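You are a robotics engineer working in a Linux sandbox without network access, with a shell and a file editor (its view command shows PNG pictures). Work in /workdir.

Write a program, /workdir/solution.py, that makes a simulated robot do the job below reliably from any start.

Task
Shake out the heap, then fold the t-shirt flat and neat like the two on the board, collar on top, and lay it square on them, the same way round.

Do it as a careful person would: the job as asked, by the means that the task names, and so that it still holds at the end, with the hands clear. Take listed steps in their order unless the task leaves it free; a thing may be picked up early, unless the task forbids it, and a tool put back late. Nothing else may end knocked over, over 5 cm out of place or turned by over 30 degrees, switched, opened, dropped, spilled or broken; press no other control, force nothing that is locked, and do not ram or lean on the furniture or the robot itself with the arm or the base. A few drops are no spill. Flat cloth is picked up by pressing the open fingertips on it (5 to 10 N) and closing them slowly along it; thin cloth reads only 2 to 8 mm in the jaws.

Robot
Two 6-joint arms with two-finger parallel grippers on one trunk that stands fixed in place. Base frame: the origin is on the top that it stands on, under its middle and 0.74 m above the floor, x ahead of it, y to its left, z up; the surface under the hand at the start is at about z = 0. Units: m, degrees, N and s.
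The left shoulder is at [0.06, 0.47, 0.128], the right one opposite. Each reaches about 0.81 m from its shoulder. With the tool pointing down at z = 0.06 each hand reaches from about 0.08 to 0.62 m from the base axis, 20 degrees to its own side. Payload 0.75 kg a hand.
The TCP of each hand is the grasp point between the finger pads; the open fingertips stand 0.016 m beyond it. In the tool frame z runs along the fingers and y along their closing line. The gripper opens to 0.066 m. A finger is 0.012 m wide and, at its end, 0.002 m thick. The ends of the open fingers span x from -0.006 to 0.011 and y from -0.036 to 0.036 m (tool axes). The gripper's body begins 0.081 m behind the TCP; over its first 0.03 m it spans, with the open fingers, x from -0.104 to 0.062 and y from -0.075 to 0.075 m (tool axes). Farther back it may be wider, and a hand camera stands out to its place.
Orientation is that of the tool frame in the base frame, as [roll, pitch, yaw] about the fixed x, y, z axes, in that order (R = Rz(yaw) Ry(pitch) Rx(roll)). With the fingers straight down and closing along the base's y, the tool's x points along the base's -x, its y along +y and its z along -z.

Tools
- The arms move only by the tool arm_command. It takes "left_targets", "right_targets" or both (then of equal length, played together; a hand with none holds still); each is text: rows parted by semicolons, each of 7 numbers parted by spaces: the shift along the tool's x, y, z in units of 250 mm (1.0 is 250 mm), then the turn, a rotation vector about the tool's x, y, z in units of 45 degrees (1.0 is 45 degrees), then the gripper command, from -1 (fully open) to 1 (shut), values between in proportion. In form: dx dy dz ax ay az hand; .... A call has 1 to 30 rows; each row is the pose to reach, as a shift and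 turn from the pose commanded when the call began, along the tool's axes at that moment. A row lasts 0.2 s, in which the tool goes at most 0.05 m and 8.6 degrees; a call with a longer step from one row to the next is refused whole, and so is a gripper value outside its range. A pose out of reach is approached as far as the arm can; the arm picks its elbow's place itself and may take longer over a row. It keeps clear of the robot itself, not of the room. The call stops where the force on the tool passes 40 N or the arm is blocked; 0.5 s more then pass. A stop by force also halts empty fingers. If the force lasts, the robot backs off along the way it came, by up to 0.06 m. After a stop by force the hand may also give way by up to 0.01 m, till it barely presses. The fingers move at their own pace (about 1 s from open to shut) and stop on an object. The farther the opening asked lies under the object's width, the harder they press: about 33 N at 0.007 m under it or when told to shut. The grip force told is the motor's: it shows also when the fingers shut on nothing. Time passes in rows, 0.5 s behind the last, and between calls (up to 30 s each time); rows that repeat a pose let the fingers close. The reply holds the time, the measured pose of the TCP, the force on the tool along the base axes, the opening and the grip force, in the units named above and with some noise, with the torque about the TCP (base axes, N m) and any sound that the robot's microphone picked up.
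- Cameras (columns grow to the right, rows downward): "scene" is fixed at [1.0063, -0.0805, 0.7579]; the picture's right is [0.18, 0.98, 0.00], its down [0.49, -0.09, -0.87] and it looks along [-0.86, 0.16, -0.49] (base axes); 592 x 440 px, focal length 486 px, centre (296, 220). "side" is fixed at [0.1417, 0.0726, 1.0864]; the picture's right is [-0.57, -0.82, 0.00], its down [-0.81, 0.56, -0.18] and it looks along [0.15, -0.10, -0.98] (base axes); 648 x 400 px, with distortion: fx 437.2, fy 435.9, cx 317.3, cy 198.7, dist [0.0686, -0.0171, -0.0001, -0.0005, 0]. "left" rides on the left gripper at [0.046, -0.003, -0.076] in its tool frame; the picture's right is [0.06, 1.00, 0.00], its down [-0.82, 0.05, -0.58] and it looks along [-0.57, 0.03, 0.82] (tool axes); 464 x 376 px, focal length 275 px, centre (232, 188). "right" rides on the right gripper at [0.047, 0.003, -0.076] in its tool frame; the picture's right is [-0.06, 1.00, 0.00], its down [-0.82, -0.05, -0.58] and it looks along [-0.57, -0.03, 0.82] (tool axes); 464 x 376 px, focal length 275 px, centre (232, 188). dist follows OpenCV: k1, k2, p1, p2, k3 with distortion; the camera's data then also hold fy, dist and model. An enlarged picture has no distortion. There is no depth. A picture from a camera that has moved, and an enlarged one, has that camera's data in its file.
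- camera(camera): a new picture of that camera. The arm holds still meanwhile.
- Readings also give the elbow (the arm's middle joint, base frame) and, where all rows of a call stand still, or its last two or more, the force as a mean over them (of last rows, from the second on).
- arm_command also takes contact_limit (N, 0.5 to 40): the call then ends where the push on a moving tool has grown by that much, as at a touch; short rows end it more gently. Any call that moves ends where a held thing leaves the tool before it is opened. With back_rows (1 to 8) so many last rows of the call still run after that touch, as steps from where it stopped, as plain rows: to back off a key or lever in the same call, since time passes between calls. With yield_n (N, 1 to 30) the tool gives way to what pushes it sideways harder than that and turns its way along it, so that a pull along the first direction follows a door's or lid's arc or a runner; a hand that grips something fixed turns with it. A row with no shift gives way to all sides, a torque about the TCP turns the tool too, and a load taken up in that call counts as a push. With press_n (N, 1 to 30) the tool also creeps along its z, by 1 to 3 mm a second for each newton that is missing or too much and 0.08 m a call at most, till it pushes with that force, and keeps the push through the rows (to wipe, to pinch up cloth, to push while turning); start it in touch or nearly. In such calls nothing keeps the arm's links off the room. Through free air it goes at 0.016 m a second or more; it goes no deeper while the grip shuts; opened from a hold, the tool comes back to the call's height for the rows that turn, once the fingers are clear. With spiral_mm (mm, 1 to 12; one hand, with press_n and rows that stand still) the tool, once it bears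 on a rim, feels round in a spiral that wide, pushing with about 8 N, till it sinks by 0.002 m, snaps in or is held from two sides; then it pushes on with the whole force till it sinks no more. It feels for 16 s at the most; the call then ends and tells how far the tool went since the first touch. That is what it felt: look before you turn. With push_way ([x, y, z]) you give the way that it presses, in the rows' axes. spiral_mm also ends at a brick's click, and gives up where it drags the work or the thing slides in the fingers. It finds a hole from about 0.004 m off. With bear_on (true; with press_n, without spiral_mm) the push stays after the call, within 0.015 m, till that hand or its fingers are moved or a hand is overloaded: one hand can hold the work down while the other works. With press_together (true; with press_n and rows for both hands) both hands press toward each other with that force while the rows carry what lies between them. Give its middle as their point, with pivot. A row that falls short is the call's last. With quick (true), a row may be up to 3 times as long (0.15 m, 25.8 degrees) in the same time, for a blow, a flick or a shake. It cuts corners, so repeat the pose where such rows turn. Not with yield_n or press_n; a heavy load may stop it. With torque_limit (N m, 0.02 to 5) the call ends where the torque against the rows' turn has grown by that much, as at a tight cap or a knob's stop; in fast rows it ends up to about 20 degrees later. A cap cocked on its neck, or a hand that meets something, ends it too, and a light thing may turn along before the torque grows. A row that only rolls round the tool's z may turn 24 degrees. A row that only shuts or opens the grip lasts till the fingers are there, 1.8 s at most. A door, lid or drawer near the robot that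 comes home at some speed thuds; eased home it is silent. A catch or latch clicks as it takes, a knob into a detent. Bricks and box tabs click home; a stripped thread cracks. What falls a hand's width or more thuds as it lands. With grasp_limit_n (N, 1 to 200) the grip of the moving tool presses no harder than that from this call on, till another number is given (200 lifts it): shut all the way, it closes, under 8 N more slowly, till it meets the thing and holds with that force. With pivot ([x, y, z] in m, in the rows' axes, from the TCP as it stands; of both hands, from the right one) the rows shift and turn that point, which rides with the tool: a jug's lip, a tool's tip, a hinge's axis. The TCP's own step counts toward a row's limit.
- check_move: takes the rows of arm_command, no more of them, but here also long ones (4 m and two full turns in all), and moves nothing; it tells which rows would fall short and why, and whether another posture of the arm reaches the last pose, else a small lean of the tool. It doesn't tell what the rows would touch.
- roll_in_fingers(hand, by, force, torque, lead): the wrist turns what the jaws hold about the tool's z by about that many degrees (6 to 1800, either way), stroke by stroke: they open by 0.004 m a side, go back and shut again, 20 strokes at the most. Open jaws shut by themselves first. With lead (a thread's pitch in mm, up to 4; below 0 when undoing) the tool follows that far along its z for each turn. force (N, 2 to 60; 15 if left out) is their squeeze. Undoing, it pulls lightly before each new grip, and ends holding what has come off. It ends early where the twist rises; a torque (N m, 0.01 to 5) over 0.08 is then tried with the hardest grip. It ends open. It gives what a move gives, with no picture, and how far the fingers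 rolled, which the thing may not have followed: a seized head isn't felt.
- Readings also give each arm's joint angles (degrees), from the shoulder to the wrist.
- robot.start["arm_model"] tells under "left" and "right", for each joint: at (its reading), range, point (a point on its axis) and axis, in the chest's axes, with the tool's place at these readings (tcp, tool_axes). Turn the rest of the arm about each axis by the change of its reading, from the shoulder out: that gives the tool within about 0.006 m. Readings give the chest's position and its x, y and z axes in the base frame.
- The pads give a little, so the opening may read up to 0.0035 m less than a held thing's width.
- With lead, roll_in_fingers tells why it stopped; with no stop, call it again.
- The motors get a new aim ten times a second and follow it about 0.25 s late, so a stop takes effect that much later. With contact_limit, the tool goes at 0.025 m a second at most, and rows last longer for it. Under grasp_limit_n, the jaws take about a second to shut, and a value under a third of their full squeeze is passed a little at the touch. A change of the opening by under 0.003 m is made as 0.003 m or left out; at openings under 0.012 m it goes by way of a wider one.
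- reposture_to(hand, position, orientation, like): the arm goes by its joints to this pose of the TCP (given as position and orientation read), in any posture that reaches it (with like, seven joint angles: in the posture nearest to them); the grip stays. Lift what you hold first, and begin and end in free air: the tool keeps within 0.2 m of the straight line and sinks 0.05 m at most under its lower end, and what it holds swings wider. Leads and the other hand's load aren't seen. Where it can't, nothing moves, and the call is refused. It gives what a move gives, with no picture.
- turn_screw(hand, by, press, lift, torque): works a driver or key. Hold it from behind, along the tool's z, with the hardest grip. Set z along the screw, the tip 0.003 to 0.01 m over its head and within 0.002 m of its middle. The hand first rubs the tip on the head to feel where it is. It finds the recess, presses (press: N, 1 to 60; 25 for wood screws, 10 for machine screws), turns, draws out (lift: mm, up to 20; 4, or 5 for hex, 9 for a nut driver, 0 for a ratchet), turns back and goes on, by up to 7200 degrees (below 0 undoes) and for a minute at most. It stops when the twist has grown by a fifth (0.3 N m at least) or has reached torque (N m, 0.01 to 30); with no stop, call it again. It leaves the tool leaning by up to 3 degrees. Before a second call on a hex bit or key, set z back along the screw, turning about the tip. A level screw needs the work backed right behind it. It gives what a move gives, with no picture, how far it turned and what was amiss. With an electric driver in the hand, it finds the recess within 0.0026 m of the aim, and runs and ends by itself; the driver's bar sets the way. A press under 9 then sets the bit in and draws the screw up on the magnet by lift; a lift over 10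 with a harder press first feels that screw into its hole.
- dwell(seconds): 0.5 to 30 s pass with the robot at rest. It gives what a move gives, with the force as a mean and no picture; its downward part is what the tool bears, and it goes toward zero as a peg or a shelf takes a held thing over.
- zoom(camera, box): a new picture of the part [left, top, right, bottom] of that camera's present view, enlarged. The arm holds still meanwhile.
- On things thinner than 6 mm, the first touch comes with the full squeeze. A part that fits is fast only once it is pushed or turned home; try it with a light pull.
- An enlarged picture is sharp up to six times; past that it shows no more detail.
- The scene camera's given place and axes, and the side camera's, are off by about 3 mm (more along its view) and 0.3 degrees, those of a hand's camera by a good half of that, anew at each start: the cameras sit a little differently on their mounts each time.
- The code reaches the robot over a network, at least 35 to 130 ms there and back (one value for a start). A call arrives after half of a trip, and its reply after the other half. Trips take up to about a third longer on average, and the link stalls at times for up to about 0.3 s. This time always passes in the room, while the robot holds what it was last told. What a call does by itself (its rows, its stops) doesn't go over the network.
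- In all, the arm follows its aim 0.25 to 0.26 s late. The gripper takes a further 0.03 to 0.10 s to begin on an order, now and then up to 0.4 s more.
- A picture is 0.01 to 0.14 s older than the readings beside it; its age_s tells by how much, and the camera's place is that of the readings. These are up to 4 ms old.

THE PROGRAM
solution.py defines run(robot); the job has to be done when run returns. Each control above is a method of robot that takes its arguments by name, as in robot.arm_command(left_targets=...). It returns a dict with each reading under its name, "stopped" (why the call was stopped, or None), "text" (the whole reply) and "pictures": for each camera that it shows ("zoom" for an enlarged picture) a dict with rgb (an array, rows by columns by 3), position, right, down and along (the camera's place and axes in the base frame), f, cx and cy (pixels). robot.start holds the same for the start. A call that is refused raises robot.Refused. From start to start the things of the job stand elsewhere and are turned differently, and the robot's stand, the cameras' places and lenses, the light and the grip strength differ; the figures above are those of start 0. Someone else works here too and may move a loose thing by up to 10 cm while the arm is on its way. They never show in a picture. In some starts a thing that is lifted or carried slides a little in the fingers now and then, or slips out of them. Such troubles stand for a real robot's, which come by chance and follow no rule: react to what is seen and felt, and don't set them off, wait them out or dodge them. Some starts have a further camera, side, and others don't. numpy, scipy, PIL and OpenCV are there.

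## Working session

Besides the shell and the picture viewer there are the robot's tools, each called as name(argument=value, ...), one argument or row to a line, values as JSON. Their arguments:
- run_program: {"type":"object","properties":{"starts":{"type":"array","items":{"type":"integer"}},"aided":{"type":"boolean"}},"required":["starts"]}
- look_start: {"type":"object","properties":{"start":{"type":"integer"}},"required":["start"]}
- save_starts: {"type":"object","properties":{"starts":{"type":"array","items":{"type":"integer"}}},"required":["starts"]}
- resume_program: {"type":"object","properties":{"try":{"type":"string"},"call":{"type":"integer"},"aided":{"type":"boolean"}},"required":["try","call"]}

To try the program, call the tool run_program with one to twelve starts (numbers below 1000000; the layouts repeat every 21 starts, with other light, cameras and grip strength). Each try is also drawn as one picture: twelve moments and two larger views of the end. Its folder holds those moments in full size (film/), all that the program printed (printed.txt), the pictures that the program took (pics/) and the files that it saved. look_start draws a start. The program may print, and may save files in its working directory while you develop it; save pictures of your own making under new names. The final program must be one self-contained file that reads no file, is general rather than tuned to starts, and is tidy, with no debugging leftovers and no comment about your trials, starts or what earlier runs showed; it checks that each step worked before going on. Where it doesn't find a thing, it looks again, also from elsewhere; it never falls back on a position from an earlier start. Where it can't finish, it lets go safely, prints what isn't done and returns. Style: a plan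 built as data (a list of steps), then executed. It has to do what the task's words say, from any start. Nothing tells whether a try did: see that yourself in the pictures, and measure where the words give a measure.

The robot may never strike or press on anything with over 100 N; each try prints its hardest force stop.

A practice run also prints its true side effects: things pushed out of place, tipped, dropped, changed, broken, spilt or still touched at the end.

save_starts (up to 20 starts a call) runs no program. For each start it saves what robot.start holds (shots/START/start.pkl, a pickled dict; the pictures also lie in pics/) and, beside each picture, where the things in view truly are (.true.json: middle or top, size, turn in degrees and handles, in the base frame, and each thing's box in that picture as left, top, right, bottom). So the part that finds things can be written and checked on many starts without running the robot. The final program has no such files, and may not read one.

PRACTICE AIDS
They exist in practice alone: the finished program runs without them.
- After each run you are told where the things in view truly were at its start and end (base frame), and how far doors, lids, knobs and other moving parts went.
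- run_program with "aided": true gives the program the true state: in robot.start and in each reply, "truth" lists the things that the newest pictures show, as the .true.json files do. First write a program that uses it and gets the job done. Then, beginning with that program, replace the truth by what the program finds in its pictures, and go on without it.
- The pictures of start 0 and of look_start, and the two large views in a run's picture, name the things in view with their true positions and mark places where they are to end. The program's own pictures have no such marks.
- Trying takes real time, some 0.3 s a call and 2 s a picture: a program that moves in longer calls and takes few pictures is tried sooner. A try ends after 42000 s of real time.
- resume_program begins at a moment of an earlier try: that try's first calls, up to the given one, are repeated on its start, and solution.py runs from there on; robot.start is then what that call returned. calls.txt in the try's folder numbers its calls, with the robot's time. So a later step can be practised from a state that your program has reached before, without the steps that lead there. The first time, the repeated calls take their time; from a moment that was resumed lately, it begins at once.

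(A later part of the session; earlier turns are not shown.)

```bash
cd /workdir; ls; wc -l src/*
```

```text
dev
hist
pics
runs
shots
sim
solution.py
src
src_v1
src_v3
src_v4
src_v5
src_v6
src_v7
start0
tmp
  165 src/a_base.py
  222 src/b_arms.py
  148 src/c_eyes.py
  122 src/d_shape.py
  225 src/e_hands.py
  274 src/f_board.py
  359 src/g_job.py
 1515 total
```

```bash
cd /workdir; cat src/g_job.py
```

```text
HANG, STRETCH, LEAN_BACK = 0.28, 0.006, 18  # how high and how taut the shirt hangs from its middle, and how the fingers lean
DRAW = (0.31, 0.26), (0.24, 0.235), (0.05, 0.05), (0, 0.025)  # the way down from there, as t and height: the hem trails before it settles
# The way of the hands over the pile, as s and height: down and across, then back over the first layer.
FORTH = (0.08, 0.365), (-0.1075, 0.2)
BACK = (-0.05, 0.125), (0, 0.06), (0.0825, 0.022)
PATS = (0.08, -0.085), (-0.08, -0.085), (-0.08, 0), (-0.08, 0.07), (0.08, 0.07), (0.08, 0)
INBOARD = 0, 0.04, 0.08  # the right hand cannot always reach a corner, and then pinches that far from it
LAYS, BLIND_LAYS = 16, 8  # the shirt is shaken out afresh after so many lays, or so many in a row that do not open it


def streak(history, *kinds):
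    """How many of the last entries in a row are of these kinds."""
    return len(list(itertools.takewhile(kinds.__contains__, reversed(history))))


def cheapest_of(plans, complaint='there is no way to take hold of the shirt'):
    """Of the plans that can be made, the one that costs least. Each is a planner with its arguments, and tells its cost first."""
    made = []
    for planner, *arguments in plans:
        with contextlib.suppress(Trouble):
            made.append(planner(*arguments))
    require(made, complaint)
    return min(made, key=lambda plan: plan[0])[1:]


class Job:
    """The steps of the job. Each checks its result and raises Trouble if it falls short."""

    def __init__(self, robot):
        self.arms = Arms(robot)
        self.eyes = Eyes(robot, self.arms)
        self.hands = Hands(self.arms, self.eyes)
        self.board = Board(self.arms, self.eyes, self.hands)
        self.missed, self.laid, self.takers = [], [], []

    def look(self, height=0.005):
        self.hands.park()
        self.view = self.eyes.look(height)
        return self.view

    def survey(self):
        self.hands.park()
        self.eyes.survey()
        self.sites = Sites(self.eyes)
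        self.runway, self.berth, self.pocket = self.sites.runway(), self.sites.berth(), self.sites.pocket()

    def pinch(self, poses):
        """Pinch, and remember where that fails."""
        try:
            self.hands.pinch(poses, self.view)
        except Miss:
            self.missed += [p[:2] for hand, p in poses.items() if not self.arms.holds(hand)]
            raise

    def misses_at(self, *places):
        return sum(distance(missed, place) < 0.012 or 0.5 * (distance(missed, place) < 0.03) for missed in self.missed for place in places)

    def hangs(self):
        return any(self.arms.aim[hand][Z] > 0.12 for hand in self.hands.holding())

    def pick_up(self):
        """Take the shirt with one hand: by a corner, or else anywhere on the free table."""
        def plan(hand, tip):
            place = tip.grip + 0.015 * np.asarray(tip.inward)
            poses, cost = self.hands.pinches({hand: (place, tip.inward)})
            return cost / 10 - tip.boldness + self.misses_at(place) + distance(place, SHOULDER[hand][:2]), poses

        view = self.look()
        depth = np.minimum(view.depth, view.room)
        require(depth.max() > 0.008, 'the shirt is not on the table')
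        corners = [*tips(view), Tip(GRID.reshape(-1, 2)[depth.argmax()], (1, 0))]
        self.pinch(*cheapest_of(itertools.product([plan], HANDS, corners)))

    def trail(self, hand):
        """Shake the shirt in one hand and trail it along the table."""
        self.hands.park([other(hand)])
        lane = self.sites.lane(hand)
        self.hands.hoist({hand: raised(lane.place((0, TRAIL - 0.1)), TRAIL + 0.13)})
        self.hands.carry([stop({hand: raised(lane.place((0, TRAIL)), TRAIL + 0.03)}, 0.4), stop({hand: raised(lane.origin, 0.07)}, 0.3)])
        self.view, self.unseen, self.laid, self.takers = self.eyes.look(), None, [], []

    def shake_out(self):
        """Shake the shirt out. If it had to be picked up, do so again by the corner that hung lowest."""
        if self.hangs():
            return self.trail(self.hands.holding()[0])
        self.pick_up()
        holder, = self.hands.holding()
        self.trail(holder)
        with contextlib.suppress(Miss):
            self.pinch(cheapest_of(self.corner_plans([holder]))[0])
            self.trail(other(holder))

    def lay(self, kind, landing, width, drop, tail=1, expected=None):
        """Hang the shirt from both hands, that far apart, shake it, and draw it onto the table. It hangs that far down,
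        must not touch too soon, and trails from the landing along t or, with a tail of -1, against it."""
        def aloft(height):
            shifts = itertools.product(np.arange(-0.1, 0.11, 0.02), np.arange(0, 0.3, 0.01), (0, -12, -24))
            for aside, short, turn in sorted(shifts, key=lambda shift: np.abs(shift) @ (1.5, 1, 0.002)):
                frame = Frame(landing.place((aside, tail * (0.44 - short))), landing.angle + turn)
                there = abreast(frame, width, 0, height)
                reached = all(distance(p, SHOULDER[hand]) < 0.765 and distance(p[:2], SHOULDER[hand][:2]) > 0.23 for hand, p in there.items())
                ahead = frame.local((0, 0))[1] < -0.035
                if reached and ahead and lookup(self.eyes.sweep, frame.place(lattice(0.15, 0.01, 0.05))).min() > -0.025:
                    return there, 0.44 - short
            raise Trouble('there is no room to hang the shirt')

        landing = landing or self.sites.landing(width)
        self.unseen, self.expected, self.missed = landing.local(GRID)[..., 1] * tail < 0.02, expected, []
        self.laid.append(kind)
        self.hands.hoist(aloft(max(drop + 0.04, 0.47))[0])
        start, travel = aloft(drop + 0.02)
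        above = abreast(landing, width, 0, max(drop - 1.05 * travel, 0.06))
        ends = abreast(landing, width, 0, 0.03 if tail > 0 else 0.055)
        self.hands.carry([stop(start, 0.3, line_turn(self.arms.aim, start)), stop(above, 0.25, line_turn(start, above)), stop(ends, 0.2)])

    def hold(self, places, ways, ends, leeway=90):
        """The pinches for the hands that are given a way of closing, and their cost. Both go on from their places to their ends."""
        require(all(lookup(self.eyes.room, places[hand]) > 0.005 for hand in ways), 'those places are not on the free table')
        turn = line_turn(places, ends)
        require(abs(turn) < 125, 'the arms would cross')
        targets = {hand: (places[hand], way) for hand, way in ways.items()}
        return self.hands.pinches(targets, ends, turn, leeway, kept=[hand for hand in HANDS if hand not in ways])

    def by_corners(self, corners, inboard):
        """Plan to lay the shirt out from a corner for each hand; a hand that is given none keeps its hold. The hem is best:
        two of its corners, or one with the nearer of the two that are held. The right hand may take it short of its corner.
        Else corners far apart are good, but one hand must not do all the taking, which twists the shirt."""
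        taken = {hand: tip for hand, tip in zip(HANDS, corners) if tip}
        places = {hand: taken[hand].grip if hand in taken else self.arms.aim[hand][:2] for hand in HANDS}
        apart = min(distance(*places.values()), 0.52)
        require(taken and apart > 0.15, 'the corners are too close')
        if len(taken) == 1:
            (free, tip), = taken.items()
            hem = tip.is_hem and self.arms.holds(free) and apart < min(distance(self.arms.aim[free][:2], tip.grip), 0.37)
        else:
            hem = span_hem(self.view, *corners)
        if inboard:
            require(hem and 'right' in taken, 'that is not the hem')
            places['right'] = places['right'] + inboard * max(taken['right'].ways, key=(places['left'] - places['right']).dot)
        width = HEM_HOLD - inboard if hem else min(round(apart + 0.05, 2), 0.43)
        landing = Frame(self.runway.place((-inboard / 2, 0)), self.runway.angle)
        poses, cost = self.hold(places, {hand: tip.inward for hand, tip in taken.items()}, abreast(landing, width, 0, 0))
        cost = cost / 20 - np.mean([tip.boldness + 0.3 * tip.is_square - self.misses_at(places[hand]) for hand, tip in taken.items()])
        if hem:
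            expected = Frame(self.runway.place((0, -SIDE_GRIPS[0, 1])), self.runway.angle)
            return cost - 1.5 - len(taken) / 2 + 8 * inboard + streak(self.laid, 'hem'), poses, ('hem', landing, width, 0.46, 1, expected)
        cost += 0.5 * any(tip.is_hem for tip in taken.values()) * (len(self.hands.holding()) == 2)
        cost += 0.45 * max(streak(self.takers, list(taken)) - 1, 0)
        return cost - 2 * apart + 0.3 * len(taken), poses, ('blind', None, width, 0.39 if apart > 0.42 else 0.49)

    def corner_plans(self, holding):
        corners = [tip for tip in tips(self.view) if all(distance(tip.grip, self.arms.aim[hand][:2]) > 0.1 for hand in holding)][:6]
        pairs = [pair for pair in itertools.permutations(corners, 2) if not holding or len(holding) == 2 and span_hem(self.view, *pair)]
        pairs += [(None, tip) if hand == 'left' else (tip, None) for hand in holding for tip in corners]
        return list(itertools.product([self.by_corners], pairs, INBOARD))

    def by_side(self, side, inboard):
        """Plan to lay the open shirt in the berth from one of its sides, so that it ends face up. The sleeve on that side
        falls over the front. Drawn away from the mast, that is the left one, which does no harm."""
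        tail, width = side if self.shirt.face_up else -side, SIDE_HOLD + 0.25 * inboard
        landing = Frame(self.berth.place((0.14 * tail, SIDE_GRIPS[:, 1].mean())), self.berth.angle + 90)
        places = dict(zip(HANDS, self.shirt.side_grips(side, inboard)))
        poses, cost = self.hold(places, dict.fromkeys(HANDS, self.shirt.axes[0]), abreast(landing, width, 0, 0))
        cost = cost / 20 + 5 * inboard + self.misses_at(*places.values())
        kind, drop, worth = ('left', 0.33, 4.5) if tail < 0 else ('right', 0.38, 3.9)
        return cost - worth + streak(self.laid, 'left', 'right') + 1.5 * streak(self.laid, kind), poses, (kind, landing, width, drop, tail, self.berth)

    def by_middle(self):
        """The line of the cross fold, the pinches at its ends and the slack between them, if the shirt lies face up and
        flat enough. The more often it has been laid, the less is asked."""
        def plan(*insets):
            places = {hand: fold.place((s, 0)) for hand, s in zip(HANDS, (far + insets[0], near - insets[1]))}
            poses, cost = self.hold(places, dict.fromkeys(HANDS, fold.axes[1]), abreast(self.pocket, 2 * SIDE, 0, 0), 0)
            return cost + 40 * sum(insets) + 2 * self.misses_at(*places.values()), fold, poses, np.clip(2 * SIDE - near + far, 0, 0.02)

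        shirt, grace = self.shirt, 0.005 * min(len(self.laid) - self.laid.count('blind'), 4)
        require(shirt and area(self.view.marks) > 0.7 * PRINT_AREA and not streak(self.laid, 'right'), 'the shirt does not lie open and face up')
        name = lettering(shirt.marks, shirt.angle)
        foot = np.percentile(name.local(shirt.marks)[:, 1], 2)
        require(abs(wrap(name.angle - shirt.angle)) < 13 and abs(foot + PRINT_HEIGHT) < 0.011, 'the front of the shirt is wrinkled')
        middle = Frame(name.place((0, foot - FOOT)), name.angle)
        hem, top = borders(self.view, middle, 1, (-0.08, 0.08))
        fold = Frame(middle.place((0, np.clip(np.mean([hem, top]) - 0.002, -0.022, 0.003))), middle.angle)
        far, near = np.median(borders(self.view, fold, 0, -np.arange(0.01, 0.07, 0.01)), 1).clip(-SIDE - 0.01, SIDE + 0.01)
        require(hem.max() < HEM + 0.055 + grace and top.min() > COLLAR - 0.05 - grace and near - far > 0.32 - grace, 'the shirt does not lie flat')
        return cheapest_of(itertools.product([plan], *[(0.022, 0.036, 0.05)] * 2))

    def find_shirt(self):
        """Look at the shirt. If it lies open, with its collar away from the left arm, let go of it for a clear view."""
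        self.hands.park([hand for hand in HANDS if not self.arms.holds(hand)])
        self.view, self.shirt = self.eyes.look(), None
        if self.unseen is not None:
            fits = (Shirt(self.view, near, self.unseen) for near in dict.fromkeys((self.expected, None)))
            self.shirt = next((fit for fit in fits if fit.is_open() and abs(wrap(fit.angle + 30)) < 85), None)
        if self.shirt and self.hands.holding():
            self.hands.park()
            self.find_shirt()

    def next_lay(self):
        """The best pinches for another lay, and how to lay the shirt from them."""
        sides = list(itertools.product([self.by_side], (-1, 1), INBOARD)) if self.shirt else []
        return cheapest_of(sides + self.corner_plans(self.hands.holding()))

    def spread(self):
        """Lay the shirt out by ever better grips, till it lies face up and can be taken by its middle."""
        ropes = 0
        for count in itertools.count():
            require(not self.hangs(), 'the shirt hangs from a hand')
            self.find_shirt()
            with contextlib.suppress(Trouble):
                return self.by_middle()
            ropes = ropes + 1 if area(self.view.cloth) < 0.05 and self.unseen is not None else 0
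            require(ropes < 2, 'the shirt is twisted')
            poses, how = self.next_lay()
            require(count < LAYS and (how[0] != 'blind' or streak(self.laid, 'blind') < BLIND_LAYS), 'the shirt does not come to lie flat')
            with contextlib.suppress(Miss, Slip):
                self.pinch(poses)
                self.takers.append(list(poses))
                self.lay(*how)

    def fold_across(self):
        """Hang the shirt from its middle and draw it down with the hem half underneath."""
        def across(frame, t, z):
            return abreast(Frame(frame.place((grips.mean(), 0)), frame.angle), np.ptp(grips) + slack + STRETCH, t, z)

        self.hands.park()
        self.find_shirt()
        fold, poses, slack = self.by_middle()
        self.pinch(poses)
        grips, back = fold.local([poses[hand][:2] for hand in HANDS])[:, 0], LEAN_BACK * self.pocket.axes[1]
        self.hands.carry([stop(across(fold, 0, HANG), 0.2), stop(across(self.pocket, DRAW[0][0], HANG), 0.2, wrap(self.pocket.angle - fold.angle))])
        self.hands.carry([stop(across(self.pocket, t, z), 0.15, point=back) for t, z in DRAW], exact=True)

    def measure_piece(self):
        """Find the doubled shirt: its length, and its frame, which begins at the fold and runs through the print."""
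        view, lines = self.look(0.008), np.arange(-0.05, 0.111, 0.01)
        require(area(view.marks) > 0.75 * PRINT_AREA, 'the front of the shirt does not show')
        name = lettering(GRID[view.marks], self.pocket.angle)
        skew = np.degrees(np.polyfit(lines, borders(view, name, 1, lines)[0], 1)[0])
        frame = Frame(name.origin, name.angle + skew / 2)
        fold, top = borders(view, frame, 1, (-0.055, 0.055)).mean(1)
        self.piece, self.length = Frame(frame.place((0, fold)), frame.angle), top - fold
        require(abs(self.length - FOLDED[1]) < 0.022 and abs(skew) < 10, 'the shirt is not doubled square')
        require(borders(view, self.piece, 0, FOLD_GRIPS)[1].min() > SIDE_FOLD + 0.025, 'the side of the shirt is not spread')

    def fetch(self):
        """Bring the board to where both hands reach it."""
        self.board.find()
        self.board.home = self.board.home or self.eyes.pile
        edge = outline(self.view.cloth)[::10]
        self.board.bring(BAY, 0.018, 8, edge[distance(edge, BAY.origin) < 0.22])

    def pinch_through(self, spot):
        """While the right hand has too little for all four layers, smooth the cloth out again and pinch close by."""
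        for shift in (0.008, -0.008, 0.016):
            self.arms.move(leg({'right': self.arms.aim['right']}, rows=2))
            if self.arms.reading['right_opening'] > FOUR_LAYERS:
                return
            self.arms.move(leg({'right': changed(self.arms.aim['right'], opening=PINCH)}), press_n=7)
            self.pinch({'right': changed(spot, xy=spot[:2] + shift * self.piece.axes[1])})

    def fold_sides(self):
        """Hang the doubled shirt from the line of its right fold, lay it to and fro on the pile, and pat its edges down."""
        def ways(grips):
            def over(s, z):
                return lengthwise(pile, s, grips + FOOT_OF_PILE + (-STRETCH / 4, STRETCH / 4), PILE_TOP + z)

            lift = [stop(lengthwise(piece, 0.07, grips, 0.2), 0.25), stop(lengthwise(piece, 0.05, grips, 0.46), 0.25),
                    stop(over(0.08, 0.42), 0.2, wrap(pile.angle - piece.angle))]
            return lift, *([stop(over(s, z), 0.15) for s, z in way] for way in (FORTH, BACK))

        def plan(*signs):
            places = lengthwise(piece, SIDE_FOLD, FOLD_GRIPS, 0)
            poses, cost = self.hands.pinches({hand: (places[hand], sign * piece.axes[0]) for hand, sign in zip(HANDS, signs)}, leeway=45, flips=[0])
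            return cost + self.hands.route(sum(ways(FOLD_GRIPS), []), poses)[1], poses

        self.measure_piece()
        pile, piece = self.eyes.pile, self.piece
        poses, = cheapest_of(itertools.product([plan], (1, -1), (1, -1)))
        self.pinch(poses)
        self.pinch_through(poses['right'])
        self.board.top = PILE_TOP + THICKNESS
        lift, forth, back = ways(piece.local([self.arms.aim[hand][:2] for hand in HANDS])[:, 1])
        self.hands.carry(lift)
        self.hands.carry(forth, exact=True)
        self.hands.carry(back, exact=True)
        self.hands.park(['right'])
        self.board.pat(PATS)

    def inspect(self):
        """See from above that the shirt lies smooth and square on the pile."""
        shown, offset, turn, jutting = self.board.judge()
        require(jutting < 0.012, 'cloth juts out of the pile')
        require(shown > 0.75 * PRINT_AREA and all(abs(offset) < (0.027, 0.04)) and abs(turn) < 14, 'the shirt does not lie square')

    def put_back(self):
        if self.board.home:
            self.board.bring(self.board.home, 0.022, 20)

    def put_down(self):
        """Let the shirt down onto the free table."""
        hand, spot = self.hands.holding()[0], self.pocket.place((0.06, 0.1))
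        self.hands.park([other(hand)])
        self.hands.hoist({hand: raised(spot, 0.55)})
        self.hands.carry([stop({hand: raised(spot, 0.1)}, 0.4)])

    def make_room(self):
        """After a mishap at the pile, get the shirt off it and the board back to its place."""
        if self.board.top > PILE_TOP:
            with contextlib.suppress(Trouble):
                if not self.hands.holding():
                    self.pick_up()
            if not self.hands.holding():
                pile = self.eyes.pile
                self.hands.park()
                self.hands.pinch(self.hands.pinches({'left': (pile.origin, pile.axes[0])}, surface=PILE_TOP + 0.006)[0], None)
            self.put_down()
            self.board.top = PILE_TOP
        if self.board.home:
            self.board.track(self.eyes.pile)
            self.put_back()

    def withdraw(self):
        """Leave things safe, however far the job has got."""
        for action in [self.put_down] * self.hangs() + [self.hands.park, self.put_back, self.hands.park]:
            with contextlib.suppress(Trouble):
                action()


# The steps: what each does, how, and the step to go back to if it goes wrong. After a mere miss a step is begun again.
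PLAN = [('look the table over', Job.survey, Job.survey),
        ('make room', Job.make_room, Job.make_room),
        ('shake out the heap', Job.shake_out, Job.shake_out),
        ('spread the shirt', Job.spread, Job.shake_out),
        ('fold the shirt across', Job.fold_across, Job.spread),
        ('check the cross fold', Job.measure_piece, Job.shake_out),
        ('fetch the board', Job.fetch, Job.fetch),
        ('fold the sides under on the pile', Job.fold_sides, Job.make_room),
        ('check the shirt on the pile', Job.inspect, Job.make_room),
        ('put the board back', Job.put_back, Job.put_back)]
SETBACKS, PATIENCE = 20, 650  # after so many setbacks or seconds, nothing is begun again


def run(robot):
    job, steps, index, setbacks = Job(robot), [step for _, step, _ in PLAN], 0, 0
    while index < len(PLAN):
        name, step, fallback = PLAN[index]
        try:
            step(job)
            index += 1
        except Trouble as trouble:
            print(f'Could not {name}: {trouble}.')
            setbacks += 1
            if setbacks > SETBACKS or job.arms.reading['time_s'] > PATIENCE:
                break
            if not isinstance(trouble, Miss):
                index = steps.index(fallback)
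    job.withdraw()
    print('Not done: ' + ', '.join(name for name, *_ in PLAN[index:]) + '.' if index < len(PLAN) else 'Done.')
```

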